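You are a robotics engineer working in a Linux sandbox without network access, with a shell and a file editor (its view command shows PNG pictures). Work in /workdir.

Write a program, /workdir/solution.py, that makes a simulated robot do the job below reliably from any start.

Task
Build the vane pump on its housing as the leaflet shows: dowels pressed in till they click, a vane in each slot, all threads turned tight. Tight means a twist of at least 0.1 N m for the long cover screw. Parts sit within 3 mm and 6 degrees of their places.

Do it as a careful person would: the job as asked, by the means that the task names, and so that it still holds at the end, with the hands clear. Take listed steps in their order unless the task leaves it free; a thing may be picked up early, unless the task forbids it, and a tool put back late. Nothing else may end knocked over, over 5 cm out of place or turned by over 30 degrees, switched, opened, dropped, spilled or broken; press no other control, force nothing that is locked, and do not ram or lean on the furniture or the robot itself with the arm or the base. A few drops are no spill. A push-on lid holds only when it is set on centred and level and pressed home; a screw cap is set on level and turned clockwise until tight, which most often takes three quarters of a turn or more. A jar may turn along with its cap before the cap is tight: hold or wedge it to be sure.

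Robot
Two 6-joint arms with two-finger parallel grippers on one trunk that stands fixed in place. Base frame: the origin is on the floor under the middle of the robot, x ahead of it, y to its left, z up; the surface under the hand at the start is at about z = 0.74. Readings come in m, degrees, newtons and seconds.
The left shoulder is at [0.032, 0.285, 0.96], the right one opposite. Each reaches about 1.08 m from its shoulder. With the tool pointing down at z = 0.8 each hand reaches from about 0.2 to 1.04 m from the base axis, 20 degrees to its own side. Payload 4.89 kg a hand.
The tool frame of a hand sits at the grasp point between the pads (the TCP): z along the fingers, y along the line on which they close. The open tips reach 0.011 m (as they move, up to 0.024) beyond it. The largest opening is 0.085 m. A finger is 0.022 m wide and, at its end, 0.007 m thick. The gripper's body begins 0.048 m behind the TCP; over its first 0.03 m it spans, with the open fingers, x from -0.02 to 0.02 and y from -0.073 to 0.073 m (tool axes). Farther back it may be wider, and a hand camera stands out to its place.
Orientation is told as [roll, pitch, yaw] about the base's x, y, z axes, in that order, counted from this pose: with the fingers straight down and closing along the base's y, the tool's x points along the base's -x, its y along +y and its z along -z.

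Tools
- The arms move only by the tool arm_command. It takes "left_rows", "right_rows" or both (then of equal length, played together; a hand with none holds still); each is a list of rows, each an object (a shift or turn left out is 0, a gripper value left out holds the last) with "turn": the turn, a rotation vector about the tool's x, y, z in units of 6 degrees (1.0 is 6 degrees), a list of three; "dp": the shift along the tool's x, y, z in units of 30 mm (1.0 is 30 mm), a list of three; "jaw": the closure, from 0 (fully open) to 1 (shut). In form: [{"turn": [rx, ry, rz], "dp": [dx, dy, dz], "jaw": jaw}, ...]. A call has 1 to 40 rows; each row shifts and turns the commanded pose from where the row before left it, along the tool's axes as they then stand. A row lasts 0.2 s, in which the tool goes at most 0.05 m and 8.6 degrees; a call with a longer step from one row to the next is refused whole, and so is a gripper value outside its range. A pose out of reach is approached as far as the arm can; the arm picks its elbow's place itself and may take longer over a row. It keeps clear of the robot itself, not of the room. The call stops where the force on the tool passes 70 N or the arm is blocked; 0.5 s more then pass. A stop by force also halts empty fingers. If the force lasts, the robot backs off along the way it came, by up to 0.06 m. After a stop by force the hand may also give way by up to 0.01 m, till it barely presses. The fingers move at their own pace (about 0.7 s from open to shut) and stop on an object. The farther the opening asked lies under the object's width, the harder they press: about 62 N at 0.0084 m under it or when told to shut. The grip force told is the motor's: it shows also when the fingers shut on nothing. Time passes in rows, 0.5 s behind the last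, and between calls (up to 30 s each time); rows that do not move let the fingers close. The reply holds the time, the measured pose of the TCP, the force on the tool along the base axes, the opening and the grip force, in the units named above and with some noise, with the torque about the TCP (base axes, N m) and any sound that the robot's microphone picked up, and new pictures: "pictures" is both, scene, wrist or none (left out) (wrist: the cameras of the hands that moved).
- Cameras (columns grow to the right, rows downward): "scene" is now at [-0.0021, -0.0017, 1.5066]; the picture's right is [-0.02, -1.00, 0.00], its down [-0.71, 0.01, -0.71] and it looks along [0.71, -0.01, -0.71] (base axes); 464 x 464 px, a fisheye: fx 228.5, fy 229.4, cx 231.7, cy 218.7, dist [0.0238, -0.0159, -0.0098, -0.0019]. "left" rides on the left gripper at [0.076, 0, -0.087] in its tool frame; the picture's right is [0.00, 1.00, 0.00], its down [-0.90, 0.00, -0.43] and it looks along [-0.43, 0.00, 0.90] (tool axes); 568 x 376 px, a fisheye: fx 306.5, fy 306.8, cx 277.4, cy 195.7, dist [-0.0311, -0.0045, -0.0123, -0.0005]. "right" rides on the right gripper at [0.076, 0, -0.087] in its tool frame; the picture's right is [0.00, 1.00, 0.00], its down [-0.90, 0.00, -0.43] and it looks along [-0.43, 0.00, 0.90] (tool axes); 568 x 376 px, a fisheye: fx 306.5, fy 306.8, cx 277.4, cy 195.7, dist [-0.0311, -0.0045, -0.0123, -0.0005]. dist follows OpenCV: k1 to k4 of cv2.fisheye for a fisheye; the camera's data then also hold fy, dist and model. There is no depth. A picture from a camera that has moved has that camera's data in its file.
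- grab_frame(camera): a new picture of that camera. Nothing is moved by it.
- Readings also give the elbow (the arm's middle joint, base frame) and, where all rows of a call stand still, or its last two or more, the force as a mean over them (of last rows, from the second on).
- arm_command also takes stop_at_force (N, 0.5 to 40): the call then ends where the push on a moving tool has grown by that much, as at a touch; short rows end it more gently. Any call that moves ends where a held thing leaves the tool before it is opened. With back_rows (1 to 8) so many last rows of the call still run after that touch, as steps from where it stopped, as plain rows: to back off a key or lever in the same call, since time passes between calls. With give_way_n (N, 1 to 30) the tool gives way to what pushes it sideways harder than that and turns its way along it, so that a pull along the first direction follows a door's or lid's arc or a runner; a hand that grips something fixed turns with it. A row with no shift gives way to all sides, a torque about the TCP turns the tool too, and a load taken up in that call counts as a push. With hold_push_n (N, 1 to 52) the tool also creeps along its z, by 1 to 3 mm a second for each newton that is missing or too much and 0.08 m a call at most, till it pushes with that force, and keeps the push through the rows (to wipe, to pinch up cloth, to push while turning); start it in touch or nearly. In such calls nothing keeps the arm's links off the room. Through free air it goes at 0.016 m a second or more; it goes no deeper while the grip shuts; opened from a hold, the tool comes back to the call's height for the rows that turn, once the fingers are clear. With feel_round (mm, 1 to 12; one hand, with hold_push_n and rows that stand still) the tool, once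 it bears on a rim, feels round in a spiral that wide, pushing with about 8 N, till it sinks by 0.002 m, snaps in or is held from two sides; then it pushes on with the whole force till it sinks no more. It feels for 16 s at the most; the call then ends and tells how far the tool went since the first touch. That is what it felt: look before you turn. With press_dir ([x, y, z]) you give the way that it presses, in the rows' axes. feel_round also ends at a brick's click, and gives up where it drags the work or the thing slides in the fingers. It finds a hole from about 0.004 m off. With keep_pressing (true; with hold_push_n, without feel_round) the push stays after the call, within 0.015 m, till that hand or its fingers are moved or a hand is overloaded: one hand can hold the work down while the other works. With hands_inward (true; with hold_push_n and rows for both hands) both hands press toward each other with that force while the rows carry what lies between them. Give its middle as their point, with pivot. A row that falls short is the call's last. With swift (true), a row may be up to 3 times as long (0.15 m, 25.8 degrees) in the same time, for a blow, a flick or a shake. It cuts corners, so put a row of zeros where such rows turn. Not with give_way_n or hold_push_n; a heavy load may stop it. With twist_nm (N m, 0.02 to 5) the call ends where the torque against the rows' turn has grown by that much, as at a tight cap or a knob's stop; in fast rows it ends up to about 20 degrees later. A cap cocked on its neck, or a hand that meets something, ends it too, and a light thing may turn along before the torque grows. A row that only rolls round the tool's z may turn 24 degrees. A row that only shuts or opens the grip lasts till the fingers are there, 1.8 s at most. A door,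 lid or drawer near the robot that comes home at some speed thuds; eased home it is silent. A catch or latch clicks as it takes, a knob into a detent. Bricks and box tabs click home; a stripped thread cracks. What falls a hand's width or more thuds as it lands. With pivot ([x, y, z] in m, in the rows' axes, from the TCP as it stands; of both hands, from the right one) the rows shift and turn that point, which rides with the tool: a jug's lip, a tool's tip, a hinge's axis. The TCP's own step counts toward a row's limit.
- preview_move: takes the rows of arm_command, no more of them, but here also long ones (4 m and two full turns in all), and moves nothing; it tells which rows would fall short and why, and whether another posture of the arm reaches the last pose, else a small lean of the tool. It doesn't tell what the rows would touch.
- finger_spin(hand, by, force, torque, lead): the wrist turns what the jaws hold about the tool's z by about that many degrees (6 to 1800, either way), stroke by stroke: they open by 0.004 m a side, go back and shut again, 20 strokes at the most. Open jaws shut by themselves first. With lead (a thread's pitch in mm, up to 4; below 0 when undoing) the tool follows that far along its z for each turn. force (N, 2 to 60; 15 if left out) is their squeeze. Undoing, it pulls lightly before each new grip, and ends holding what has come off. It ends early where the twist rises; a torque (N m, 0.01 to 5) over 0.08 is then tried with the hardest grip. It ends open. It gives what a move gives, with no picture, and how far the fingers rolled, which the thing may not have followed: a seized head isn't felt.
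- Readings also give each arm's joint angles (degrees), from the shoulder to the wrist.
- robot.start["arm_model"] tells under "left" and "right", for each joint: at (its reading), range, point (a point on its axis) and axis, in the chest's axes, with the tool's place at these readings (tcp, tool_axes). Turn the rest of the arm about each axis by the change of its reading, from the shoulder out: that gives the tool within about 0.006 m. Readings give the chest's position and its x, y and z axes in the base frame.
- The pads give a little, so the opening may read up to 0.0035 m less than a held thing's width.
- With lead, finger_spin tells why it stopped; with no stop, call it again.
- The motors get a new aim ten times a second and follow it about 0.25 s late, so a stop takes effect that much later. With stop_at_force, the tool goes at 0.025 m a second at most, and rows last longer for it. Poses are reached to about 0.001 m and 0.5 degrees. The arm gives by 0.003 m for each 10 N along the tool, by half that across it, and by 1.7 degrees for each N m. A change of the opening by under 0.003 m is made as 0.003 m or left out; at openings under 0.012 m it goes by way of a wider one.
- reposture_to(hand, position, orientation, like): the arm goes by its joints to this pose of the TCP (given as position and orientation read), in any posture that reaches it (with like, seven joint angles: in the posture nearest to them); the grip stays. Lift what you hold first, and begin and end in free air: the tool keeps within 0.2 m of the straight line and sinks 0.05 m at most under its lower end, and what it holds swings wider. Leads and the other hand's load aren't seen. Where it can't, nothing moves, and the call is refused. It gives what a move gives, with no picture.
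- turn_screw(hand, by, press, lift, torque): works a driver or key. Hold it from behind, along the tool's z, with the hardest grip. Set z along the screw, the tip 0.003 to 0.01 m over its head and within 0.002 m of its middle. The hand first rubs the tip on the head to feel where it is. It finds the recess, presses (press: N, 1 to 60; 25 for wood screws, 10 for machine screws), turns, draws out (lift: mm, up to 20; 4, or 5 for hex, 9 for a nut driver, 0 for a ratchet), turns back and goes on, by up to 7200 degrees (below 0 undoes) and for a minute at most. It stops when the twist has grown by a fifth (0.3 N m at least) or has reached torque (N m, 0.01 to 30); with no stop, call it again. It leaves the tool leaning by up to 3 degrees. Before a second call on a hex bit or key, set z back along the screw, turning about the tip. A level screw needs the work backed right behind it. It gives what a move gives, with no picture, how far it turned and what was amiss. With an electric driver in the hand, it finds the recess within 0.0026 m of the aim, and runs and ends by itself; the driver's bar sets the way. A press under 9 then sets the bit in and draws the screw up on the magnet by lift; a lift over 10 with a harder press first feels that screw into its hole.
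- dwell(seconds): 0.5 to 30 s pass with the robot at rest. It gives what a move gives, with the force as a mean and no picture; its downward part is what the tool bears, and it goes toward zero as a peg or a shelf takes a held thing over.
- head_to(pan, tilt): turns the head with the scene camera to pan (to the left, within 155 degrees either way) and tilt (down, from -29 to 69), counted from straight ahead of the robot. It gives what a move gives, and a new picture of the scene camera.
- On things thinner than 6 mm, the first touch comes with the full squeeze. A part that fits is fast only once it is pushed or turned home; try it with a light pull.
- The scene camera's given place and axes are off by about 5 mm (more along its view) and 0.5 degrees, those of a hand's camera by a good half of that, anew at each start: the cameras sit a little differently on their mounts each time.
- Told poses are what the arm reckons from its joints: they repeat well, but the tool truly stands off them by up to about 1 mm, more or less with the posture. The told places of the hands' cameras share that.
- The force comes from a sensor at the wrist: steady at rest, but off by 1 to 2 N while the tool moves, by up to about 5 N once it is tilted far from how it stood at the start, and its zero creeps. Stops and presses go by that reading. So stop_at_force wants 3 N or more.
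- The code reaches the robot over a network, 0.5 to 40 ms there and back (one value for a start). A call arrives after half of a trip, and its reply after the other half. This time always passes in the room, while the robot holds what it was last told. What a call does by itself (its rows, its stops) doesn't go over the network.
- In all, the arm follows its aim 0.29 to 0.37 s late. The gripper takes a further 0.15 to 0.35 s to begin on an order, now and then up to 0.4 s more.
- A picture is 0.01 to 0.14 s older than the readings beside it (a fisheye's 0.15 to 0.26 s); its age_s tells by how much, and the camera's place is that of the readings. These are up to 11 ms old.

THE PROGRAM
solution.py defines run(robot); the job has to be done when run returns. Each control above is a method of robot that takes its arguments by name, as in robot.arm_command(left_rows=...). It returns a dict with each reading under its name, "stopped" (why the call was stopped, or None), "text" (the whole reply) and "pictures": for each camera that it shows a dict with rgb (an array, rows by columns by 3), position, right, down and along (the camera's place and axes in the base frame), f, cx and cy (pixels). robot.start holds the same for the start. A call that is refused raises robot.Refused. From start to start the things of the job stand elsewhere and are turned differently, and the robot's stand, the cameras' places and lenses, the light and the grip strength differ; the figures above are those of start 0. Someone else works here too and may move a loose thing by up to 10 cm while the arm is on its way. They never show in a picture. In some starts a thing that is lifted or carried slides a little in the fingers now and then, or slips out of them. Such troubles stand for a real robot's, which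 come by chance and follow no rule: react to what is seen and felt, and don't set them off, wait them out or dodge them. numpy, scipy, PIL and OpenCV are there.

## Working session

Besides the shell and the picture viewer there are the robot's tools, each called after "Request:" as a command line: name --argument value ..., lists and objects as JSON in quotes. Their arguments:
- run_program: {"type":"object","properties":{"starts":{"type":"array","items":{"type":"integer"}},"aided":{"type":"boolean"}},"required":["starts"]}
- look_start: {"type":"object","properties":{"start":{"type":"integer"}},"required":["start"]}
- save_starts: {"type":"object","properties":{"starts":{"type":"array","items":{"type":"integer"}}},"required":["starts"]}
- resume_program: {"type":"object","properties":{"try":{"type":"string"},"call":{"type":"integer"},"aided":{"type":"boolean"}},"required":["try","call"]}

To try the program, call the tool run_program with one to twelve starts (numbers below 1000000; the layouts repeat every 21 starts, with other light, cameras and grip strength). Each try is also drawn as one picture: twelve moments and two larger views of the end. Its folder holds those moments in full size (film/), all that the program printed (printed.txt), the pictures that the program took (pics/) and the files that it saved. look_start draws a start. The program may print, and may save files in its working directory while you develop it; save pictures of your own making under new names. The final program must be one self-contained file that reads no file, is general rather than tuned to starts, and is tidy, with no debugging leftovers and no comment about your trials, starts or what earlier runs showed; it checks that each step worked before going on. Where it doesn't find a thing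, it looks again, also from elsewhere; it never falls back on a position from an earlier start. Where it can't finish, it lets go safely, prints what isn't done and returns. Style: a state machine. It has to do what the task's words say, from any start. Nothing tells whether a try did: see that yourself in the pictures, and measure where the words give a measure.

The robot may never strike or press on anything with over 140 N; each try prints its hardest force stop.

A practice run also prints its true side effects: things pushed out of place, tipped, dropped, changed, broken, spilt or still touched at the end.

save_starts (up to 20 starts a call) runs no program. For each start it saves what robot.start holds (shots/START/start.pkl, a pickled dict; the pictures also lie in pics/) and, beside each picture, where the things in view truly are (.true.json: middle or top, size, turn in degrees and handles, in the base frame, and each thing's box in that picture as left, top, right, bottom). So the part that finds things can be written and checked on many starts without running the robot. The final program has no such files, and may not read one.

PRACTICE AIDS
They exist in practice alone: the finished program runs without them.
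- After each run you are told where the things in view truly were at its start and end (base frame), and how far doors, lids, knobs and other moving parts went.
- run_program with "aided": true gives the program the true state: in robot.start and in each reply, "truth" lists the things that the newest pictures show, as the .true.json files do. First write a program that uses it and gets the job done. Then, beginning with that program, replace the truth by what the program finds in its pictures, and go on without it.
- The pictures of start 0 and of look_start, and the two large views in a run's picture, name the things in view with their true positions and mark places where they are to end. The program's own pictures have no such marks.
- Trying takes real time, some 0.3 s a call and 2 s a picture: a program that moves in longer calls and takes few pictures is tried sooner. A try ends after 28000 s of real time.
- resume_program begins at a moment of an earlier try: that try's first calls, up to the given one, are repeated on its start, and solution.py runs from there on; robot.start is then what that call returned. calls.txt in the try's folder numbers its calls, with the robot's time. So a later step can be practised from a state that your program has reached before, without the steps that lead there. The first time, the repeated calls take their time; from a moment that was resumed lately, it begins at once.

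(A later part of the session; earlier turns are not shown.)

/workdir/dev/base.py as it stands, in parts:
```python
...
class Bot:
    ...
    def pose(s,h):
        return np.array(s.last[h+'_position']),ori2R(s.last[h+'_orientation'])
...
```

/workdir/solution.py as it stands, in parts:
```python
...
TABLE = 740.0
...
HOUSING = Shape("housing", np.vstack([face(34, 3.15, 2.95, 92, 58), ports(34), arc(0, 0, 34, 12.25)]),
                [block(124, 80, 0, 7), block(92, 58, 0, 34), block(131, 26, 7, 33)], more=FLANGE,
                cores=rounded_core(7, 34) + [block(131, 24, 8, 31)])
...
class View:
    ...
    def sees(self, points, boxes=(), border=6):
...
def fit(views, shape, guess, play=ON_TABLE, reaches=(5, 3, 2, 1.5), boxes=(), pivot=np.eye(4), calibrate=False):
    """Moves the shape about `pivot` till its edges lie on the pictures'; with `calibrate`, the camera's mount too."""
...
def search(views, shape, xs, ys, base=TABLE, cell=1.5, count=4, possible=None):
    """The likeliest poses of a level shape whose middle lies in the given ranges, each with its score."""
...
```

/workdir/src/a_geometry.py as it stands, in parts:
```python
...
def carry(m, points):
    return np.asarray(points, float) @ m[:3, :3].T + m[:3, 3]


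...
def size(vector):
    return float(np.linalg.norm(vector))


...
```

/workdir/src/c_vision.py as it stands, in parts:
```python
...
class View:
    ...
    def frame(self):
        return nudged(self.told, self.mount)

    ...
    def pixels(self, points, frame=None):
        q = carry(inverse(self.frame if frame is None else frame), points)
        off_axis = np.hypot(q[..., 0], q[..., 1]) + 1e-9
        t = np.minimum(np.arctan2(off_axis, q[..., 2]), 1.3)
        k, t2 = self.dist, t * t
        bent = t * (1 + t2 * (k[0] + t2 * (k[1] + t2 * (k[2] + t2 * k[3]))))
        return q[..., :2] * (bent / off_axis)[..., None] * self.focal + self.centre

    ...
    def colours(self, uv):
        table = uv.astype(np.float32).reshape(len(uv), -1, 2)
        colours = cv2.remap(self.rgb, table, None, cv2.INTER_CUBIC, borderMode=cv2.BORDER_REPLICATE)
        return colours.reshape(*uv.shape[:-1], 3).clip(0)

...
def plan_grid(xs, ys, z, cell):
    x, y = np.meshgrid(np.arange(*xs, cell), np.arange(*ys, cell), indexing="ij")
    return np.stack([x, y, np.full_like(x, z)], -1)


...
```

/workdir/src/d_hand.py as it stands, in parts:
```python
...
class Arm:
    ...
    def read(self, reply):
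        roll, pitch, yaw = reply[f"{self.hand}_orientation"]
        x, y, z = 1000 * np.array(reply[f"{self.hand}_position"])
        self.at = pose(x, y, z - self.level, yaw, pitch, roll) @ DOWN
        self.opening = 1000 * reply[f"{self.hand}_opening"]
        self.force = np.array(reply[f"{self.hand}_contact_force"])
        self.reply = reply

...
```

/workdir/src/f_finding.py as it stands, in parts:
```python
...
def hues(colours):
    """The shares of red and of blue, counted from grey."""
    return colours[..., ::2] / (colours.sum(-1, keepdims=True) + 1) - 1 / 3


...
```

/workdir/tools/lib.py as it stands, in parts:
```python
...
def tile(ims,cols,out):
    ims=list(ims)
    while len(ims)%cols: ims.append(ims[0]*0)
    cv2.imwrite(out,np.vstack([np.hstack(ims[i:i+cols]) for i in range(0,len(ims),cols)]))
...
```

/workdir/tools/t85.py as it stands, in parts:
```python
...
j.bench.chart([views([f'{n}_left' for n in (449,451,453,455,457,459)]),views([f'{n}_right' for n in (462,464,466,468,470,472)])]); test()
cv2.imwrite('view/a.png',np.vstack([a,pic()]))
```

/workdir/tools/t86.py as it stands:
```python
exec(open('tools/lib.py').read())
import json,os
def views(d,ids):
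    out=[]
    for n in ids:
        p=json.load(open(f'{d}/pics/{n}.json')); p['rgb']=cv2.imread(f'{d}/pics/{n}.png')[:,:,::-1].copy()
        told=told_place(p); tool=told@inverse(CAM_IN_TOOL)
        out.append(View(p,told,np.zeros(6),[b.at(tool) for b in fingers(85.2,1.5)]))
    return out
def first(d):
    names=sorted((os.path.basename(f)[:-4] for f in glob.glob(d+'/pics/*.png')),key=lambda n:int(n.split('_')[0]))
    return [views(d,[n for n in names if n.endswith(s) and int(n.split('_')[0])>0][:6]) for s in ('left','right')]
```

Request:
run_program --starts '[113,114,115,116,117,118,119,120,121,122,123,124]'

```text
start 113: the program ran to its end; ended at 864 s after 460 calls; force stops 0; side effects: none; picture: runs/082_start113/film.png
truly, at the start (base frame, m): vane pump housing middle [0.742, -0.147, 0.757], turned -7.0 degrees; lip seal middle [0.724, 0.215, 0.744], turned -96.0 degrees; bronze port plate middle [0.897, 0.126, 0.744], turned 113.0 degrees; cam ring middle [0.921, -0.039, 0.75], turned 58.0 degrees; slotted rotor middle [0.743, 0.15, 0.765], turned 85.0 degrees; carbon vane middle [0.84, -0.18, 0.754], turned 0.0 degrees; carbon vane middle [0.84, -0.22, 0.754], turned 0.0 degrees; carbon vane middle [0.84, -0.26, 0.754], turned 0.0 degrees; carbon vane middle [0.88, -0.18, 0.754], turned 0.0 degrees; carbon vane middle [0.88, -0.22, 0.754], turned 0.0 degrees; carbon vane middle [0.88, -0.26, 0.754], turned 0.0 degrees; vane pump cover middle [0.947, -0.184, 0.752], turned 63.0 degrees; stepped dowel middle [0.87, 0.258, 0.776], turned -90.0 degrees; stepped dowel middle [0.87, 0.224, 0.776], turned -90.0 degrees; long cover screw middle [0.87, -0.33, 0.768], turned -90.0 degrees; long cover screw middle [0.87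, -0.37, 0.768], turned -90.0 degrees
truly, at the end (base frame, m): vane pump housing middle [0.699, -0.049, 0.757], turned 89.0 degrees; bronze port plate middle [0.699, -0.049, 0.778], turned 89.0 degrees; cam ring middle [0.699, -0.049, 0.792], turned 89.0 degrees; slotted rotor middle [0.699, -0.049, 0.788], turned 87.0 degrees; carbon vane middle [0.686, -0.056, 0.792], turned 28.0 degrees; carbon vane middle [0.686, -0.041, 0.792], turned -31.0 degrees; carbon vane middle [0.698, -0.063, 0.792], turned 87.0 degrees; vane pump cover middle [0.699, -0.049, 0.814], turned 89.0 degrees; stepped dowel middle [0.716, -0.016, 0.787], turned -106.0 degrees; stepped dowel middle [0.682, -0.083, 0.787], turned -106.0 degrees; long cover screw middle [0.702, -0.086, 0.792], turned -55.0 degrees; long cover screw middle [0.696, -0.012, 0.792], turned -7.0 degrees; electric cross screwdriver middle [0.852, -0.472, 0.899], turned 0.0 degrees; way bar (green end pushed in: it drives in; red: o middle [0.851, -0.476, 0.848], slid to 0.005 (shut -0.005, open 0.005); electric cross screwdriver shaft middle [0.85, -0.47, 0.795], turned to -4453.2 degrees (shut 0.0, open 360.0)
truly, parts that move: electric cross screwdriver shaft turns from 0 (shut) to 360 (open) degrees: 0 at the start, -4453.2 to 0 on the way, -4453.2 at the end; way bar (green end pushed in: it drives in; red: o slides from -5 (shut) to 5 (open) mm: 5 at the start, 5 to 5 on the way, 5 at the end
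The pump is built.

start 114: the program ran to its end; ended at 970 s after 496 calls; force stops 0; side effects: none; picture: runs/082_start114/film.png
truly, at the start (base frame, m): vane pump housing middle [0.779, -0.058, 0.757], turned -59.0 degrees; lip seal middle [0.773, 0.107, 0.744], turned -157.0 degrees; bronze port plate middle [0.917, 0.007, 0.744], turned 50.0 degrees; cam ring middle [0.833, 0.401, 0.75], turned -144.0 degrees; slotted rotor middle [1.014, 0.345, 0.765], turned -19.0 degrees; carbon vane middle [0.89, -0.18, 0.754], turned 0.0 degrees; carbon vane middle [0.89, -0.22, 0.754], turned 0.0 degrees; carbon vane middle [0.89, -0.26, 0.754], turned 0.0 degrees; carbon vane middle [0.93, -0.18, 0.754], turned 0.0 degrees; carbon vane middle [0.93, -0.22, 0.754], turned 0.0 degrees; carbon vane middle [0.93, -0.26, 0.754], turned 0.0 degrees; vane pump cover middle [0.779, -0.268, 0.752], turned 101.0 degrees; stepped dowel middle [0.92, 0.258, 0.776], turned -90.0 degrees; stepped dowel middle [0.92, 0.224, 0.776], turned -90.0 degrees; long cover screw middle [0.92, -0.33, 0.768], turned -90.0 degrees; long cover screw middle [0.92, -0.37, 0.768], turned -90.0 degrees
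truly, at the end (base frame, m): vane pump housing middle [0.741, -0.048, 0.757], turned -90.0 degrees; bronze port plate middle [0.741, -0.047, 0.778], turned 90.0 degrees; cam ring middle [0.742, -0.048, 0.792], turned 90.0 degrees; slotted rotor middle [0.742, -0.048, 0.788], turned -29.0 degrees; carbon vane middle [0.73, -0.055, 0.792], turned 31.0 degrees; carbon vane middle [0.729, -0.041, 0.792], turned -29.0 degrees; carbon vane middle [0.742, -0.062, 0.792], turned 91.0 degrees; carbon vane middle [0.741, -0.033, 0.792], turned -89.0 degrees; carbon vane middle [0.755, -0.055, 0.792], turned 152.0 degrees; carbon vane middle [0.755, -0.04, 0.792], turned 31.0 degrees; vane pump cover middle [0.742, -0.047, 0.814], turned -90.0 degrees; stepped dowel middle [0.725, -0.082, 0.787], turned -103.0 degrees; stepped dowel middle [0.758, -0.014, 0.787], turned -102.0 degrees; long cover screw middle [0.738, -0.011, 0.792], turned -31.0 degrees; long cover screw middle [0.745, -0.085, 0.792], turned -8.0 degrees; electric cross screwdriver middle [0.9, -0.472, 0.899], turned 0.0 degrees
truly, parts that move: electric cross screwdriver shaft turns from 0 (shut) to 360 (open) degrees: 0 at the start, 0 to 0 on the way, 0 at the end; way bar (green end pushed in: it drives in; red: o slides from -5 (shut) to 5 (open) mm: 5 at the start, 5 to 5 on the way, 5 at the end
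set_ring: the cam ring has left the fingers
The pump is built.

start 115: the program ran to its end; ended at 910 s after 477 calls; force stops 0; side effects: none; picture: runs/082_start115/film.png
truly, at the start (base frame, m): vane pump housing middle [0.758, -0.034, 0.757], turned 12.0 degrees; lip seal middle [0.787, -0.132, 0.744], turned 159.0 degrees; bronze port plate middle [0.936, 0.002, 0.744], turned -148.0 degrees; cam ring middle [0.941, 0.126, 0.75], turned -100.0 degrees; slotted rotor middle [0.805, 0.276, 0.765], turned -153.0 degrees; carbon vane middle [0.89, -0.18, 0.754], turned 0.0 degrees; carbon vane middle [0.89, -0.22, 0.754], turned 0.0 degrees; carbon vane middle [0.89, -0.26, 0.754], turned 0.0 degrees; carbon vane middle [0.93, -0.18, 0.754], turned 0.0 degrees; carbon vane middle [0.93, -0.22, 0.754], turned 0.0 degrees; carbon vane middle [0.93, -0.26, 0.754], turned 0.0 degrees; vane pump cover middle [0.74, -0.296, 0.752], turned 158.0 degrees; stepped dowel middle [0.92, 0.258, 0.776], turned -90.0 degrees; stepped dowel middle [0.92, 0.224, 0.776], turned -90.0 degrees; long cover screw middle [0.92, -0.33, 0.768], turned -90.0 degrees; long cover screw middle [0.92, -0.37, 0.768], turned -90.0 degrees
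truly, at the end (base frame, m): vane pump housing middle [0.732, -0.019, 0.757], turned 90.0 degrees; bronze port plate middle [0.732, -0.019, 0.778], turned -90.0 degrees; cam ring middle [0.732, -0.019, 0.792], turned -90.0 degrees; slotted rotor middle [0.732, -0.019, 0.788], turned -151.0 degrees; carbon vane middle [0.719, -0.012, 0.792], turned -29.0 degrees; carbon vane middle [0.732, -0.034, 0.792], turned 89.0 degrees; vane pump cover middle [0.732, -0.019, 0.814], turned -90.0 degrees; stepped dowel middle [0.716, -0.053, 0.787], turned -105.0 degrees; stepped dowel middle [0.748, 0.015, 0.787], turned -105.0 degrees; long cover screw middle [0.728, 0.018, 0.792], turned -38.0 degrees; long cover screw middle [0.736, -0.056, 0.792], turned -9.0 degrees; electric cross screwdriver middle [0.903, -0.472, 0.899], turned 1.0 degrees; way bar (green end pushed in: it drives in; red: o middle [0.902, -0.476, 0.848], slid to 0.005 (shut -0.005, open 0.005)
truly, parts that move: way bar (green end pushed in: it drives in; red: o slides from -5 (shut) to 5 (open) mm: 5 at the start, 5 to 5 on the way, 5 at the end; electric cross screwdriver shaft turns from 0 (shut) to 360 (open) degrees: 0 at the start, -4442 to 0 on the way, -4442 at the end
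The pump is built.

start 116: the program ran to its end; ended at 893 s after 469 calls; force stops 0; side effects: none; picture: runs/082_start116/film.png
truly, at the start (base frame, m): vane pump housing middle [0.732, -0.108, 0.757], turned -117.0 degrees; lip seal middle [0.792, 0.334, 0.744], turned -141.0 degrees; bronze port plate middle [1.008, 0.376, 0.744], turned 129.0 degrees; cam ring middle [0.857, 0.08, 0.75], turned 14.0 degrees; slotted rotor middle [0.673, 0.082, 0.765], turned 91.0 degrees; carbon vane middle [0.84, -0.18, 0.754], turned 0.0 degrees; carbon vane middle [0.84, -0.22, 0.754], turned 0.0 degrees; carbon vane middle [0.84, -0.26, 0.754], turned 0.0 degrees; vane pump cover middle [0.697, -0.27, 0.752], turned -5.0 degrees; stepped dowel middle [0.87, 0.258, 0.776], turned -90.0 degrees; stepped dowel middle [0.87, 0.224, 0.776], turned -90.0 degrees; long cover screw middle [0.87, -0.33, 0.768], turned -90.0 degrees; long cover screw middle [0.87, -0.37, 0.768], turned -90.0 degrees; electric cross screwdriver middle [0.85, -0.471, 0.899], turned 0.0 degrees; way bar (green end pushed in: it drives in; red: o middle [0.85, -0.475, 0.848], slid to 0.005 (shut -0.005, open 0.005); electric cross screwdriver shaft middle [0.85, -0.47, 0.795], turned to 0.0 degrees (shut 0.0, open 360.0)
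truly, at the end (base frame, m): vane pump housing middle [0.691, -0.06, 0.757], turned -92.0 degrees; lip seal middle [0.691, -0.06, 0.77], turned -171.0 degrees; bronze port plate middle [0.691, -0.061, 0.778], turned 88.0 degrees; cam ring middle [0.691, -0.06, 0.792], turned -92.0 degrees; slotted rotor middle [0.691, -0.06, 0.788], turned 89.0 degrees; carbon vane middle [0.678, -0.067, 0.792], turned 28.0 degrees; carbon vane middle [0.678, -0.052, 0.792], turned -32.0 degrees; carbon vane middle [0.691, -0.045, 0.792], turned -92.0 degrees; carbon vane middle [0.703, -0.068, 0.792], turned 150.0 degrees; carbon vane middle [0.704, -0.053, 0.792], turned 28.0 degrees; vane pump cover middle [0.691, -0.06, 0.814], turned 88.0 degrees; stepped dowel middle [0.674, -0.094, 0.787], turned -105.0 degrees; stepped dowel middle [0.708, -0.027, 0.787], turned -105.0 degrees; long cover screw middle [0.688, -0.023, 0.792], turned -39.0 degrees; long cover screw middle [0.694, -0.097, 0.792], turned -8.0 degrees; electric cross screwdriver middle [0.853, -0.472, 0.899], turned 0.0 degrees
truly, parts that move: way bar (green end pushed in: it drives in; red: o slides from -5 (shut) to 5 (open) mm: 5 at the start, 5 to 5 on the way, 5 at the end; electric cross screwdriver shaft turns from 0 (shut) to 360 (open) degrees: 0 at the start, 0 to 0 on the way, 0 at the end
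The pump is built.

start 117: the program ran to its end; ended at 1019 s after 547 calls; force stops 0; side effects: none; picture: runs/082_start117/film.png
truly, at the start (base frame, m): vane pump housing middle [0.771, 0.02, 0.757], turned -24.0 degrees; lip seal middle [0.998, -0.031, 0.744], turned 114.0 degrees; bronze port plate middle [0.757, 0.256, 0.744], turned 121.0 degrees; cam ring middle [0.929, 0.123, 0.75], turned -101.0 degrees; slotted rotor middle [1.007, 0.026, 0.765], turned 88.0 degrees; vane pump cover middle [0.761, -0.145, 0.752], turned 46.0 degrees; stepped dowel middle [0.92, 0.358, 0.776], turned -90.0 degrees; stepped dowel middle [0.92, 0.324, 0.776], turned -90.0 degrees; long cover screw middle [0.92, -0.23, 0.768], turned -90.0 degrees; long cover screw middle [0.92, -0.27, 0.768], turned -90.0 degrees; electric cross screwdriver middle [0.9, -0.371, 0.899], turned 0.0 degrees
truly, at the end (base frame, m): vane pump housing middle [0.71, -0.042, 0.757], turned -92.0 degrees; bronze port plate middle [0.71, -0.042, 0.778], turned 88.0 degrees; cam ring middle [0.71, -0.042, 0.792], turned 89.0 degrees; slotted rotor middle [0.71, -0.042, 0.788], turned 90.0 degrees; carbon vane middle [0.698, -0.035, 0.792], turned -30.0 degrees; carbon vane middle [0.71, -0.056, 0.792], turned 90.0 degrees; carbon vane middle [0.722, -0.049, 0.792], turned 150.0 degrees; carbon vane middle [0.724, -0.033, 0.792], turned -151.0 degrees; carbon vane middle [0.71, -0.027, 0.792], turned -91.0 degrees; vane pump cover middle [0.71, -0.042, 0.814], turned 88.0 degrees; stepped dowel middle [0.693, -0.075, 0.787], turned -123.0 degrees; stepped dowel middle [0.727, -0.008, 0.787], turned -122.0 degrees; long cover screw middle [0.707, -0.005,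 0.792], turned -70.0 degrees; long cover screw middle [0.713, -0.079, 0.792], turned -4.0 degrees; electric cross screwdriver middle [0.902, -0.373, 0.899], turned 0.0 degrees; way bar (green end pushed in: it drives in; red: o middle [0.901, -0.377, 0.848], slid to 0.005 (shut -0.005, open 0.005)
truly, parts that move: way bar (green end pushed in: it drives in; red: o slides from -5 (shut) to 5 (open) mm: 5 at the start, 5 to 5 on the way, 5 at the end; electric cross screwdriver shaft turns from 0 (shut) to 360 (open) degrees: 0 at the start, -4524.5 to 0 on the way, -4524.5 at the end
The pump is built.

start 118: the program ran to its end; ended at 924 s after 476 calls; force stops 0; side effects: none; picture: runs/082_start118/film.png
truly, at the start (base frame, m): vane pump housing middle [0.867, 0.086, 0.757], turned 19.0 degrees; lip seal middle [0.971, 0.268, 0.744], turned -131.0 degrees; bronze port plate middle [0.77, 0.242, 0.744], turned -76.0 degrees; cam ring middle [0.683, -0.036, 0.75], turned 62.0 degrees; slotted rotor middle [0.787, 0.39, 0.765], turned -170.0 degrees; carbon vane middle [0.84, -0.08, 0.754], turned 0.0 degrees; carbon vane middle [0.84, -0.12, 0.754], turned 0.0 degrees; carbon vane middle [0.84, -0.16, 0.754], turned 0.0 degrees; carbon vane middle [0.88, -0.08, 0.754], turned 0.0 degrees; carbon vane middle [0.88, -0.12, 0.754], turned 0.0 degrees; carbon vane middle [0.88, -0.16, 0.754], turned 0.0 degrees; vane pump cover middle [0.747, -0.206, 0.752], turned 148.0 degrees; stepped dowel middle [0.87, 0.358, 0.776], turned -90.0 degrees; stepped dowel middle [0.87, 0.324, 0.776], turned -90.0 degrees; long cover screw middle [0.87, -0.23, 0.768], turned -90.0 degrees; long cover screw middle [0.87, -0.27, 0.768],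 turned -90.0 degrees
truly, at the end (base frame, m): vane pump housing middle [0.692, -0.049, 0.757], turned -91.0 degrees; bronze port plate middle [0.692, -0.049, 0.778], turned -92.0 degrees; cam ring middle [0.692, -0.049, 0.792], turned 88.0 degrees; slotted rotor middle [0.692, -0.049, 0.788], turned 149.0 degrees; carbon vane middle [0.68, -0.041, 0.792], turned -31.0 degrees; carbon vane middle [0.692, -0.063, 0.792], turned 89.0 degrees; carbon vane middle [0.705, -0.041, 0.792], turned 29.0 degrees; vane pump cover middle [0.692, -0.048, 0.814], turned -92.0 degrees; stepped dowel middle [0.709, -0.015, 0.787], turned -122.0 degrees; stepped dowel middle [0.675, -0.082, 0.787], turned -137.0 degrees; long cover screw middle [0.695, -0.086, 0.792], turned -66.0 degrees; long cover screw middle [0.689, -0.012, 0.792], turned -10.0 degrees; electric cross screwdriver middle [0.851, -0.372, 0.899], turned 0.0 degrees; way bar (green end pushed in: it drives in; red: o middle [0.85, -0.376, 0.848], slid to 0.005 (shut -0.005, open 0.005)
truly, parts that move: electric cross screwdriver shaft turns from 0 (shut) to 360 (open) degrees: 0 at the start, -4455.6 to 0 on the way, -4455.6 at the end; way bar (green end pushed in: it drives in; red: o slides from -5 (shut) to 5 (open) mm: 5 at the start, 5 to 5 on the way, 5 at the end
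The pump is built.

start 119: the program ran to its end; ended at 871 s after 449 calls; force stops 0; side effects: none; picture: runs/082_start119/film.png
truly, at the start (base frame, m): vane pump housing middle [0.863, -0.022, 0.757], turned -91.0 degrees; lip seal middle [0.969, 0.159, 0.744], turned 130.0 degrees; bronze port plate middle [0.758, 0.085, 0.744], turned -176.0 degrees; cam ring middle [0.883, 0.129, 0.75], turned 92.0 degrees; slotted rotor middle [0.693, 0.287, 0.765], turned 47.0 degrees; carbon vane middle [0.84, -0.18, 0.754], turned 0.0 degrees; carbon vane middle [0.84, -0.22, 0.754], turned 0.0 degrees; carbon vane middle [0.84, -0.26, 0.754], turned 0.0 degrees; carbon vane middle [0.88, -0.18, 0.754], turned 0.0 degrees; vane pump cover middle [0.681, -0.041, 0.752], turned 132.0 degrees; stepped dowel middle [0.87, 0.258, 0.776], turned -90.0 degrees; stepped dowel middle [0.87, 0.224, 0.776], turned -90.0 degrees; long cover screw middle [0.87, -0.33, 0.768], turned -90.0 degrees; long cover screw middle [0.87, -0.37, 0.768], turned -90.0 degrees; electric cross screwdriver middle [0.85, -0.471, 0.899], turned 0.0 degrees; way bar (green end pushed in: it drives in; red: o middle [0.85, -0.475, 0.848], slid to 0.005 (shut -0.005, open 0.005)
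truly, at the end (base frame, m): vane pump housing middle [0.66, 0.09, 0.757], turned -91.0 degrees; bronze port plate middle [0.66, 0.09, 0.778], turned 89.0 degrees; cam ring middle [0.66, 0.09, 0.792], turned 89.0 degrees; vane pump cover middle [0.66, 0.09, 0.814], turned 89.0 degrees; stepped dowel middle [0.643, 0.056, 0.787], turned -103.0 degrees; stepped dowel middle [0.676, 0.123, 0.787], turned -88.0 degrees; long cover screw middle [0.656, 0.127, 0.792], turned -38.0 degrees; long cover screw middle [0.663, 0.053, 0.792], turned -2.0 degrees; electric cross screwdriver middle [0.848, -0.472, 0.899], turned 0.0 degrees; way bar (green end pushed in: it drives in; red: o middle [0.849, -0.476, 0.848], slid to 0.005 (shut -0.005, open 0.005)
truly, parts that move: way bar (green end pushed in: it drives in; red: o slides from -5 (shut) to 5 (open) mm: 5 at the start, 5 to 5 on the way, 5 at the end; electric cross screwdriver shaft turns from 0 (shut) to 360 (open) degrees: 0 at the start, -4448.7 to 0 on the way, -4448.7 at the end
The pump is built.

start 120: the program ran to its end; ended at 1017 s after 517 calls; force stops 0; side effects: none; picture: runs/082_start120/film.png
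truly, at the start (base frame, m): vane pump housing middle [0.921, -0.104, 0.757], turned 18.0 degrees; lip seal middle [0.732, -0.165, 0.744], turned 106.0 degrees; bronze port plate middle [0.773, 0.049, 0.744], turned 25.0 degrees; cam ring middle [0.764, 0.21, 0.75], turned -27.0 degrees; slotted rotor middle [0.926, 0.031, 0.765], turned 84.0 degrees; carbon vane middle [0.84, -0.18, 0.754], turned 0.0 degrees; carbon vane middle [0.84, -0.22, 0.754], turned 0.0 degrees; carbon vane middle [0.84, -0.26, 0.754], turned 0.0 degrees; carbon vane middle [0.88, -0.18, 0.754], turned 0.0 degrees; carbon vane middle [0.88, -0.26, 0.754], turned 0.0 degrees; vane pump cover middle [0.991, -0.337, 0.752], turned -66.0 degrees; stepped dowel middle [0.87, 0.258, 0.776], turned -90.0 degrees; stepped dowel middle [0.87, 0.224, 0.776], turned -90.0 degrees; long cover screw middle [0.87, -0.33, 0.768], turned -90.0 degrees; long cover screw middle [0.87, -0.37, 0.768], turned -90.0 degrees; electric cross screwdriver middle [0.85, -0.471, 0.899], turned 0.0 degrees
truly, at the end (base frame, m): vane pump housing middle [0.67, -0.05, 0.757], turned 90.0 degrees; bronze port plate middle [0.67, -0.05, 0.778], turned 90.0 degrees; cam ring middle [0.671, -0.05, 0.792], turned -90.0 degrees; slotted rotor middle [0.67, -0.05, 0.788], turned 92.0 degrees; carbon vane middle [0.658, -0.057, 0.792], turned 32.0 degrees; carbon vane middle [0.658, -0.043, 0.792], turned -28.0 degrees; carbon vane middle [0.683, -0.042, 0.792], turned 32.0 degrees; carbon vane middle [0.671, -0.065, 0.792], turned 92.0 degrees; carbon vane middle [0.684, -0.057, 0.792], turned 152.0 degrees; vane pump cover middle [0.671, -0.05, 0.814], turned 90.0 degrees; stepped dowel middle [0.655, -0.084, 0.787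], turned -104.0 degrees; stepped dowel middle [0.687, -0.016, 0.787], turned -104.0 degrees; long cover screw middle [0.667, -0.013, 0.792], turned -27.0 degrees; long cover screw middle [0.674, -0.087, 0.792], turned -9.0 degrees; electric cross screwdriver middle [0.85, -0.468, 0.899], turned 0.0 degrees; way bar (green end pushed in: it drives in; red: o middle [0.85, -0.474, 0.849], slid to 0.005 (shut -0.005, open 0.005)
truly, parts that move: way bar (green end pushed in: it drives in; red: o slides from -5 (shut) to 5 (open) mm: 5 at the start, 5 to 5 on the way, 5 at the end; electric cross screwdriver shaft turns from 0 (shut) to 360 (open) degrees: 0 at the start, 0 to 0 on the way, 0 at the end
set_vane: the vane has left the fingers
The pump is built.

start 121: the program ran to its end; ended at 1022 s after 529 calls; force stops 0; side effects: none; picture: runs/082_start121/film.png
truly, at the start (base frame, m): vane pump housing middle [0.754, 0.236, 0.757], turned -174.0 degrees; lip seal middle [0.855, -0.048, 0.744], turned -122.0 degrees; bronze port plate middle [0.756, -0.101, 0.744], turned -178.0 degrees; cam ring middle [0.903, 0.059, 0.75], turned 90.0 degrees; slotted rotor middle [1.016, 0.205, 0.765], turned -18.0 degrees; carbon vane middle [0.84, -0.18, 0.754], turned 0.0 degrees; carbon vane middle [0.84, -0.22, 0.754], turned 0.0 degrees; carbon vane middle [0.84, -0.26, 0.754], turned 0.0 degrees; carbon vane middle [0.88, -0.18, 0.754], turned 0.0 degrees; carbon vane middle [0.88, -0.22, 0.754], turned 0.0 degrees; carbon vane middle [0.88, -0.26, 0.754], turned 0.0 degrees; vane pump cover middle [0.763, -0.324, 0.752], turned -152.0 degrees; stepped dowel middle [0.87, 0.258, 0.776], turned -90.0 degrees; stepped dowel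 middle [0.87, 0.224, 0.776], turned -90.0 degrees; long cover screw middle [0.87, -0.33, 0.768], turned -90.0 degrees; long cover screw middle [0.87, -0.37, 0.768], turned -90.0 degrees
truly, at the end (base frame, m): vane pump housing middle [0.691, 0.029, 0.757], turned 90.0 degrees; bronze port plate middle [0.691, 0.03, 0.778], turned -90.0 degrees; cam ring middle [0.691, 0.03, 0.792], turned 90.0 degrees; slotted rotor middle [0.691, 0.029, 0.788], turned -32.0 degrees; carbon vane middle [0.678, 0.022, 0.792], turned 29.0 degrees; carbon vane middle [0.679, 0.037, 0.792], turned -31.0 degrees; carbon vane middle [0.691, 0.013, 0.792], turned 89.0 degrees; vane pump cover middle [0.691, 0.03, 0.814], turned -90.0 degrees; stepped dowel middle [0.707, 0.063, 0.787], turned -105.0 degrees; stepped dowel middle [0.675, -0.004, 0.787], turned -104.0 degrees; long cover screw middle [0.695, -0.008, 0.792], turned -41.0 degrees; long cover screw middle [0.687, 0.066, 0.792], turned -1.0 degrees; electric cross screwdriver middle [0.85, -0.472, 0.899], turned 0.0 degrees; way bar (green end pushed in: it drives in; red: o middle [0.85, -0.476, 0.848], slid to 0.005 (shut -0.005, open 0.005); electric cross screwdriver shaft middle [0.85, -0.47, 0.795], turned to -4477.4 degrees (shut 0.0, open 360.0)
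truly, parts that move: way bar (green end pushed in: it drives in; red: o slides from -5 (shut) to 5 (open) mm: 5 at the start, 5 to 5 on the way, 5 at the end; electric cross screwdriver shaft turns from 0 (shut) to 360 (open) degrees: 0 at the start, -4477.4 to 0 on the way, -4477.4 at the end
set_seal: the lip seal is not where it was
The pump is built.

start 122: the program ran to its end; ended at 1032 s after 538 calls; force stops 0; side effects: none; picture: runs/082_start122/film.png
truly, at the start (base frame, m): vane pump housing middle [0.736, -0.081, 0.757], turned -99.0 degrees; lip seal middle [0.892, 0.009, 0.744], turned 95.0 degrees; bronze port plate middle [0.918, 0.142, 0.744], turned -111.0 degrees; cam ring middle [0.705, 0.281, 0.75], turned -128.0 degrees; slotted rotor middle [0.849, 0.101, 0.765], turned 129.0 degrees; carbon vane middle [0.84, -0.08, 0.754], turned 0.0 degrees; carbon vane middle [0.84, -0.12, 0.754], turned 0.0 degrees; carbon vane middle [0.84, -0.16, 0.754], turned 0.0 degrees; carbon vane middle [0.88, -0.08, 0.754], turned 0.0 degrees; carbon vane middle [0.88, -0.12, 0.754], turned 0.0 degrees; carbon vane middle [0.88, -0.16, 0.754], turned 0.0 degrees; vane pump cover middle [0.742, 0.172, 0.752], turned 7.0 degrees; stepped dowel middle [0.87, 0.358, 0.776], turned -90.0 degrees; stepped dowel middle [0.87, 0.324, 0.776], turned -90.0 degrees; long cover screw middle [0.87, -0.23, 0.768], turned -90.0 degrees; long cover screw middle [0.87, -0.27, 0.768], turned -90.0 degrees
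truly, at the end (base frame, m): vane pump housing middle [0.701, -0.051, 0.757], turned -91.0 degrees; bronze port plate middle [0.701, -0.05, 0.778], turned 89.0 degrees; cam ring middle [0.701, -0.05, 0.792], turned 89.0 degrees; vane pump cover middle [0.701, -0.05, 0.814], turned -91.0 degrees; stepped dowel middle [0.684, -0.084, 0.787], turned -136.0 degrees; stepped dowel middle [0.717, -0.017, 0.787], turned -122.0 degrees; long cover screw middle [0.697, -0.013, 0.792], turned -68.0 degrees; long cover screw middle [0.704, -0.088, 0.792], turned -9.0 degrees; electric cross screwdriver middle [0.852, -0.369, 0.899], turned 0.0 degrees; way bar (green end pushed in: it drives in; red: o middle [0.851, -0.374, 0.849], slid to 0.005 (shut -0.005, open 0.005)
truly, parts that move: way bar (green end pushed in: it drives in; red: o slides from -5 (shut) to 5 (open) mm: 5 at the start, 5 to 5 on the way, 5 at the end; electric cross screwdriver shaft turns from 0 (shut) to 360 (open) degrees: 0 at the start, -4558 to 0 on the way, -4558 at the end
set_seal: the lip seal is not where it was
set_vane: the vane has left the fingers
The pump is built.

start 123: the program ran to its end; ended at 933 s after 494 calls; force stops 0; side effects: none; picture: runs/082_start123/film.png
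truly, at the start (base frame, m): vane pump housing middle [0.862, 0.065, 0.757], turned 42.0 degrees; lip seal middle [0.694, -0.126, 0.744], turned -16.0 degrees; bronze port plate middle [0.756, 0.305, 0.744], turned 132.0 degrees; cam ring middle [0.95, 0.273, 0.75], turned -78.0 degrees; slotted rotor middle [1.042, 0.445, 0.765], turned 53.0 degrees; carbon vane middle [0.84, -0.12, 0.754], turned 0.0 degrees; carbon vane middle [0.84, -0.16, 0.754], turned 0.0 degrees; carbon vane middle [0.88, -0.12, 0.754], turned 0.0 degrees; carbon vane middle [0.88, -0.16, 0.754], turned 0.0 degrees; vane pump cover middle [0.694, 0.121, 0.752], turned -106.0 degrees; stepped dowel middle [0.87, 0.358, 0.776], turned -90.0 degrees; stepped dowel middle [0.87, 0.324, 0.776], turned -90.0 degrees; long cover screw middle [0.87, -0.23, 0.768], turned -90.0 degrees; long cover screw middle [0.87, -0.27, 0.768], turned -90.0 degrees; electric cross screwdriver middle [0.85, -0.371, 0.899], turned 0.0 degrees; way bar (green end pushed in: it drives in; red: o middle [0.85, -0.376, 0.848], slid to 0.005 (shut -0.005, open 0.005)
truly, at the end (base frame, m): vane pump housing middle [0.721, -0.029, 0.757], turned -1.0 degrees; bronze port plate middle [0.721, -0.029, 0.778], turned 179.0 degrees; cam ring middle [0.721, -0.029, 0.792], turned -1.0 degrees; slotted rotor middle [0.721, -0.029, 0.788], turned 1.0 degrees; carbon vane middle [0.706, -0.029, 0.792], turned 0.0 degrees; carbon vane middle [0.714, -0.041, 0.792], turned 61.0 degrees; carbon vane middle [0.713, -0.016, 0.792], turned -60.0 degrees; carbon vane middle [0.728, -0.041, 0.792], turned 121.0 degrees; carbon vane middle [0.735, -0.028, 0.792], turned -180.0 degrees; vane pump cover middle [0.721, -0.029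, 0.814], turned 179.0 degrees; stepped dowel middle [0.687, -0.012, 0.787], turned -122.0 degrees; stepped dowel middle [0.754, -0.046, 0.787], turned -122.0 degrees; long cover screw middle [0.758, -0.026, 0.792], turned -97.0 degrees; long cover screw middle [0.683, -0.032, 0.792], turned -39.0 degrees; electric cross screwdriver middle [0.849, -0.369, 0.899], turned 0.0 degrees; way bar (green end pushed in: it drives in; red: o middle [0.849, -0.374, 0.849], slid to 0.005 (shut -0.005, open 0.005)
truly, parts that move: way bar (green end pushed in: it drives in; red: o slides from -5 (shut) to 5 (open) mm: 5 at the start, 5 to 5 on the way, 5 at the end; electric cross screwdriver shaft turns from 0 (shut) to 360 (open) degrees: 0 at the start, -4381.3 to 0 on the way, -4381.3 at the end
set_vane: the vane has left the fingers
The pump is built.

start 124: the program ran to its end; ended at 892 s after 475 calls; force stops 0; side effects: none; picture: runs/082_start124/film.png
truly, at the start (base frame, m): vane pump housing middle [0.719, -0.4, 0.757], turned 32.0 degrees; lip seal middle [0.873, 0.021, 0.744], turned 100.0 degrees; bronze port plate middle [0.733, 0.085, 0.744], turned 9.0 degrees; cam ring middle [0.925, -0.092, 0.75], turned -162.0 degrees; slotted rotor middle [0.721, 0.27, 0.765], turned 4.0 degrees; carbon vane middle [0.84, -0.27, 0.754], turned 0.0 degrees; carbon vane middle [0.84, -0.31, 0.754], turned 0.0 degrees; carbon vane middle [0.88, -0.31, 0.754], turned 0.0 degrees; vane pump cover middle [0.752, -0.045, 0.752], turned -18.0 degrees; stepped dowel middle [0.87, 0.208, 0.776], turned -90.0 degrees; stepped dowel middle [0.87, 0.174, 0.776], turned -90.0 degrees; long cover screw middle [0.87, -0.38, 0.768], turned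 -90.0 degrees; long cover screw middle [0.87, -0.42, 0.768], turned -90.0 degrees; electric cross screwdriver middle [0.85, -0.521, 0.899], turned 0.0 degrees; way bar (green end pushed in: it drives in; red: o middle [0.85, -0.526, 0.848], slid to 0.005 (shut -0.005, open 0.005)
truly, at the end (base frame, m): vane pump housing middle [0.66, -0.13, 0.757], turned 88.0 degrees; bronze port plate middle [0.66, -0.13, 0.778], turned 88.0 degrees; cam ring middle [0.661, -0.13, 0.792], turned -92.0 degrees; vane pump cover middle [0.661, -0.13, 0.814], turned -92.0 degrees; stepped dowel middle [0.643, -0.163, 0.787], turned -122.0 degrees; stepped dowel middle [0.678, -0.097, 0.787], turned -107.0 degrees; long cover screw middle [0.658, -0.093, 0.792], turned -38.0 degrees; long cover screw middle [0.663, -0.167, 0.792], turned -10.0 degrees; electric cross screwdriver middle [0.849, -0.518, 0.899], turned 0.0 degrees; way bar (green end pushed in: it drives in; red: o middle [0.849, -0.524, 0.849], slid to 0.005 (shut -0.005, open 0.005)
truly, parts that move: way bar (green end pushed in: it drives in; red: o slides from -5 (shut) to 5 (open) mm: 5 at the start, 5 to 5 on the way, 5 at the end; electric cross screwdriver shaft turns from 0 (shut) to 360 (open) degrees: 0 at the start, -4485.1 to 0 on the way, -4485.1 at the end
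The pump is built.
```

```bash
cd /workdir; cmp solution.py final_082.py && echo same; ls runs/082_start122/film; python -c "
import cv2
print(cv2.imread('runs/082_start122/film.png').shape)
import glob
for f in sorted(glob.glob('runs/082_start122/film/*')): print(f,cv2.imread(f).shape if f.endswith(('png','jpg')) else '')
" | tail -5
```

```text
same
00_0s.png
01_62s.png
02_84s.png
03_126s.png
04_168s.png
05_265s.png
06_328s.png
07_461s.png
08_569s.png
09_788s.png
10_924s.png
11_1032s.png
runs/082_start122/film/07_461s.png (400, 640, 3)
runs/082_start122/film/08_569s.png (400, 640, 3)
runs/082_start122/film/09_788s.png (400, 640, 3)
runs/082_start122/film/10_924s.png (400, 640, 3)
runs/082_start122/film/11_1032s.png (400, 640, 3)
```

View /workdir/runs/082_start122/film.png

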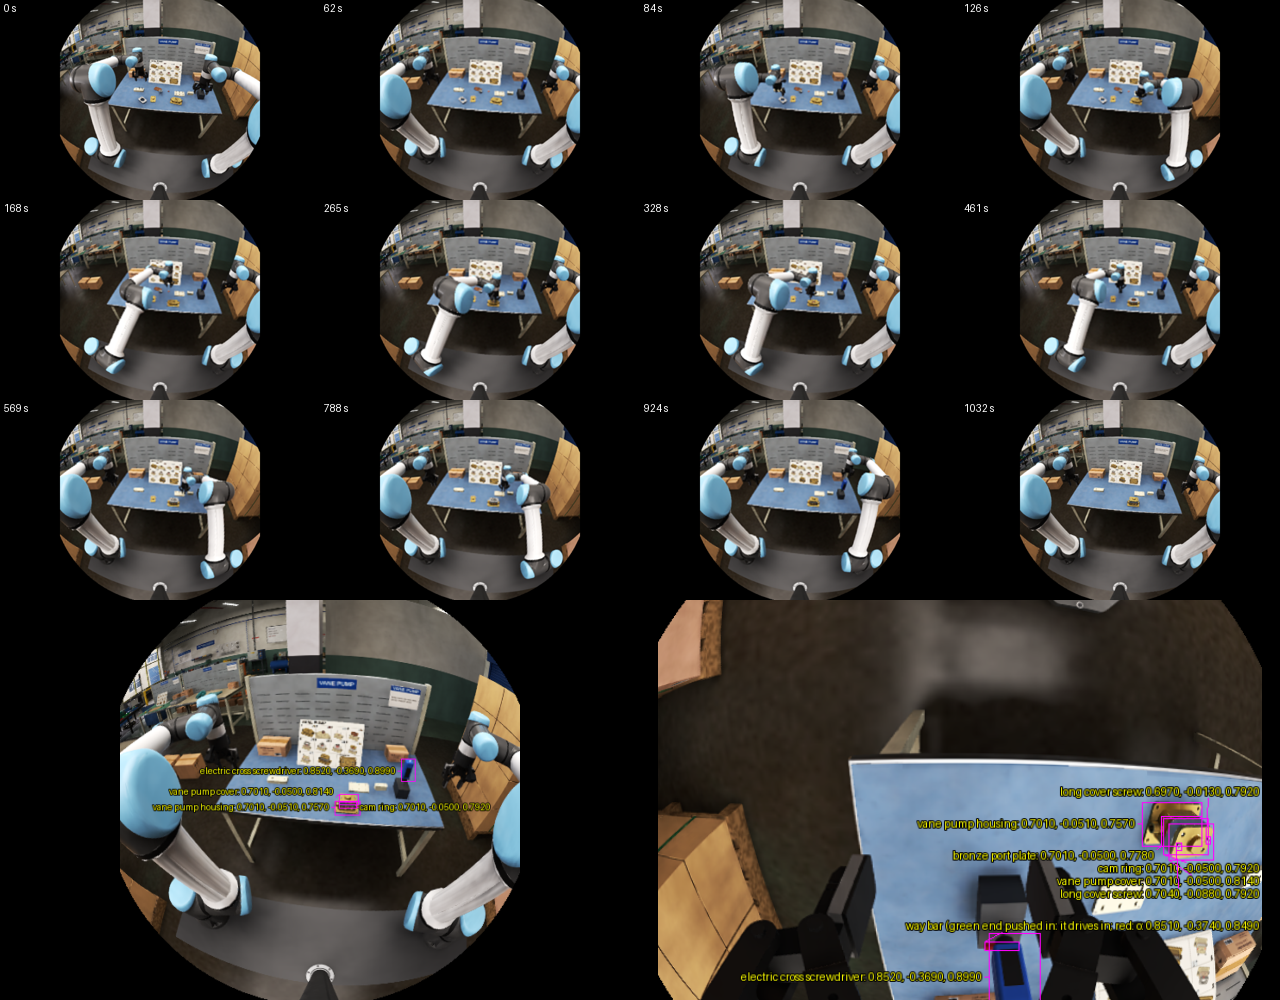

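```bash
cd /workdir; cat > /tmp/v.py <<'E'
exec(open('tools/t86.py').read())
END={113:(699,-49,89),114:(741,-48,-90),115:(732,-19,90),116:(691,-60,-92),117:(710,-42,-92),118:(692,-49,-91),119:(660,90,-91),120:(670,-50,90),121:(691,29,90),122:(701,-51,-91),123:(721,-29,-1),124:(660,-130,88)}
ims=[]
for s,(x,y,yaw) in END.items():
    d=f'runs/082_start{s}'
    names=sorted((os.path.basename(f)[:-4] for f in glob.glob(d+'/pics/*.png') if 'scene' not in f),key=lambda n:-int(n.split('_')[0]))
    m=pose(x,y,802,yaw)
    for n in names:
        v=views(d,[n])[0]
        if size(v.frame[:3,3]-m[:3,3])>260: continue
        pts=carry(m,[(r*np.cos(a),r*np.sin(a),0) for r in (10,14,18) for a in np.linspace(0,6.28,24)])
        q=v.pixels(pts)
        if q.min()<0 or q[:,0].max()>567 or q[:,1].max()>375: continue
        c=v.colours(q)
        gold=np.mean(hues(c)@(1,-1)>0.15)
        if gold<0.2:
            g=carry(m,plan_grid((-36,36),(-36,36),0.0,0.2))
            im=v.colours(v.pixels(g)).clip(0,255).astype(np.uint8)[...,::-1].copy()
            cv2.putText(im,f'{s} {n}',(4,18),0,0.6,(0,0,255),2); ims.append(im); break
tile(ims,4,'view/a.png')
E
python /tmp/v.py 2>&1 | tail -3 | cut -c1-200
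```

```text
(no output)
```

View /workdir/view/a.png

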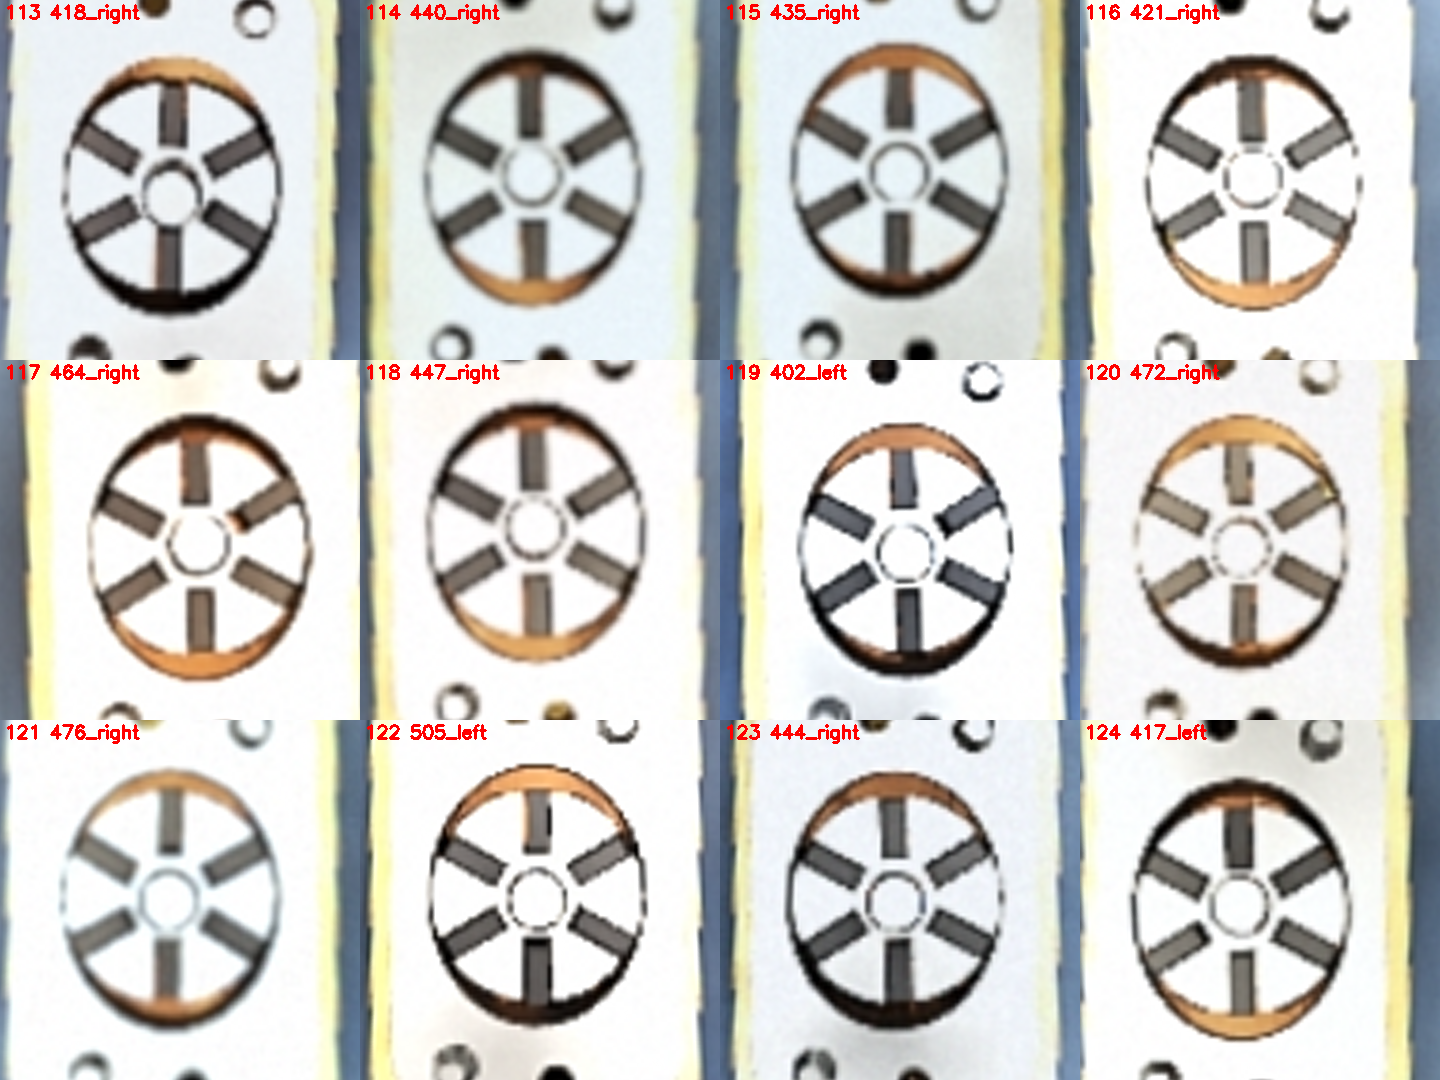

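```bash
cd /workdir; python - <<'E' 2>&1 | tail -3 | cut -c1-200
s=open('/tmp/v.py').read().split('ims=[]')[0]; exec(s)
ims=[]
for s,(x,y,yaw) in END.items():
    d=f'runs/082_start{s}'
    names=sorted((os.path.basename(f)[:-4] for f in glob.glob(d+'/pics/*.png') if 'scene' not in f),key=lambda n:-int(n.split('_')[0]))
    m=pose(x,y,774,yaw); best=None
    for n in names:
        if int(n.split('_')[0])>290: continue
        v=views(d,[n])[0]
        if size(v.frame[:3,3]-m[:3,3])>260: continue
        if fit([v],HOUSING,pose(x,y,TABLE,yaw),play=(2,2,.3,.05,.05,2),reaches=(3,2)).support>0.7 and v.sees(m[None,:3,3])[0]:
            g=carry(m,plan_grid((-45,45),(-45,45),0.0,0.3))
            im=v.colours(v.pixels(g)).clip(0,255).astype(np.uint8)[...,::-1].copy()
            cv2.putText(im,f'{s} {n}',(4,18),0,0.6,(0,0,255),2); ims.append(im); break
tile(ims,4,'view/a.png')
E
python - <<'E'
import ast,re,collections
s=open('/workdir/solution.py').read(); t=ast.parse(s)
words=collections.Counter(re.findall(r'\w+',s))
names={n.name for n in ast.walk(t) if isinstance(n,(ast.FunctionDef,ast.ClassDef))}|{x.id for n in t.body if isinstance(n,ast.Assign) for a in n.targets for x in ast.walk(a) if isinstance(x,ast.Name)}
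print('unused:',[n for n in names if words[n]<2 and not n.startswith('__')])
print([l for l in s.splitlines() if l.startswith(('import','from'))])
print([l.strip()[:110] for l in s.splitlines() if re.search(r'truth|pickle|\.json|trial|earlier run|start \d|imwrite',l)])
E
grep -n "click" solution.py | cut -c1-170; cmp solution.py runs/082_start124/solution.py && echo identical
```

```text
unused: []
['import contextlib', 'import copy', 'import itertools', 'import re', 'from dataclasses import dataclass, field, replace', 'import cv2', 'import numpy as np', 'from scipy import fft', 'from scipy.optimize import least_squares, linear_sum_assignment', 'from scipy.spatial.transform import Rotation']
[]
683:        self.clicks = 0
744:        self.clicks += len(re.findall(r"heard:.*(?:snap|click)", reply["text"]))
796:    def push_to_click(self, most=56.0):
797:        """Pushes down with the fingertips till a click, or up to the force `most`, and lets up again. The arm bends
799:        start, tip, clicks = self.aim, (0, 0, tip_reach(self.opening)), self.clicks
806:            if self.clicks > clicks or self.force[2] > most:
2272:        clicks = arm.clicks
2274:        if arm.clicks == clicks:
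2276:        dowel.fast = arm.clicks > clicks
2285:        top, clicks = carry(dowel.pose, (0, 0, 46)), arm.clicks
2287:        arm.push_to_click()
2288:        dowel.fast = arm.clicks > clicks or abs(self.touch(arm, top, 6.0)) < 1.0
2291:            raise Setback("the dowel has not clicked")
2355:        """Runs a screw down with the electric driver till its clutch clicks."""
2362:            clicks = arm.clicks
2366:            screw.fast = self.over(arm, head) < 0.0 and arm.clicks > clicks
identical
```

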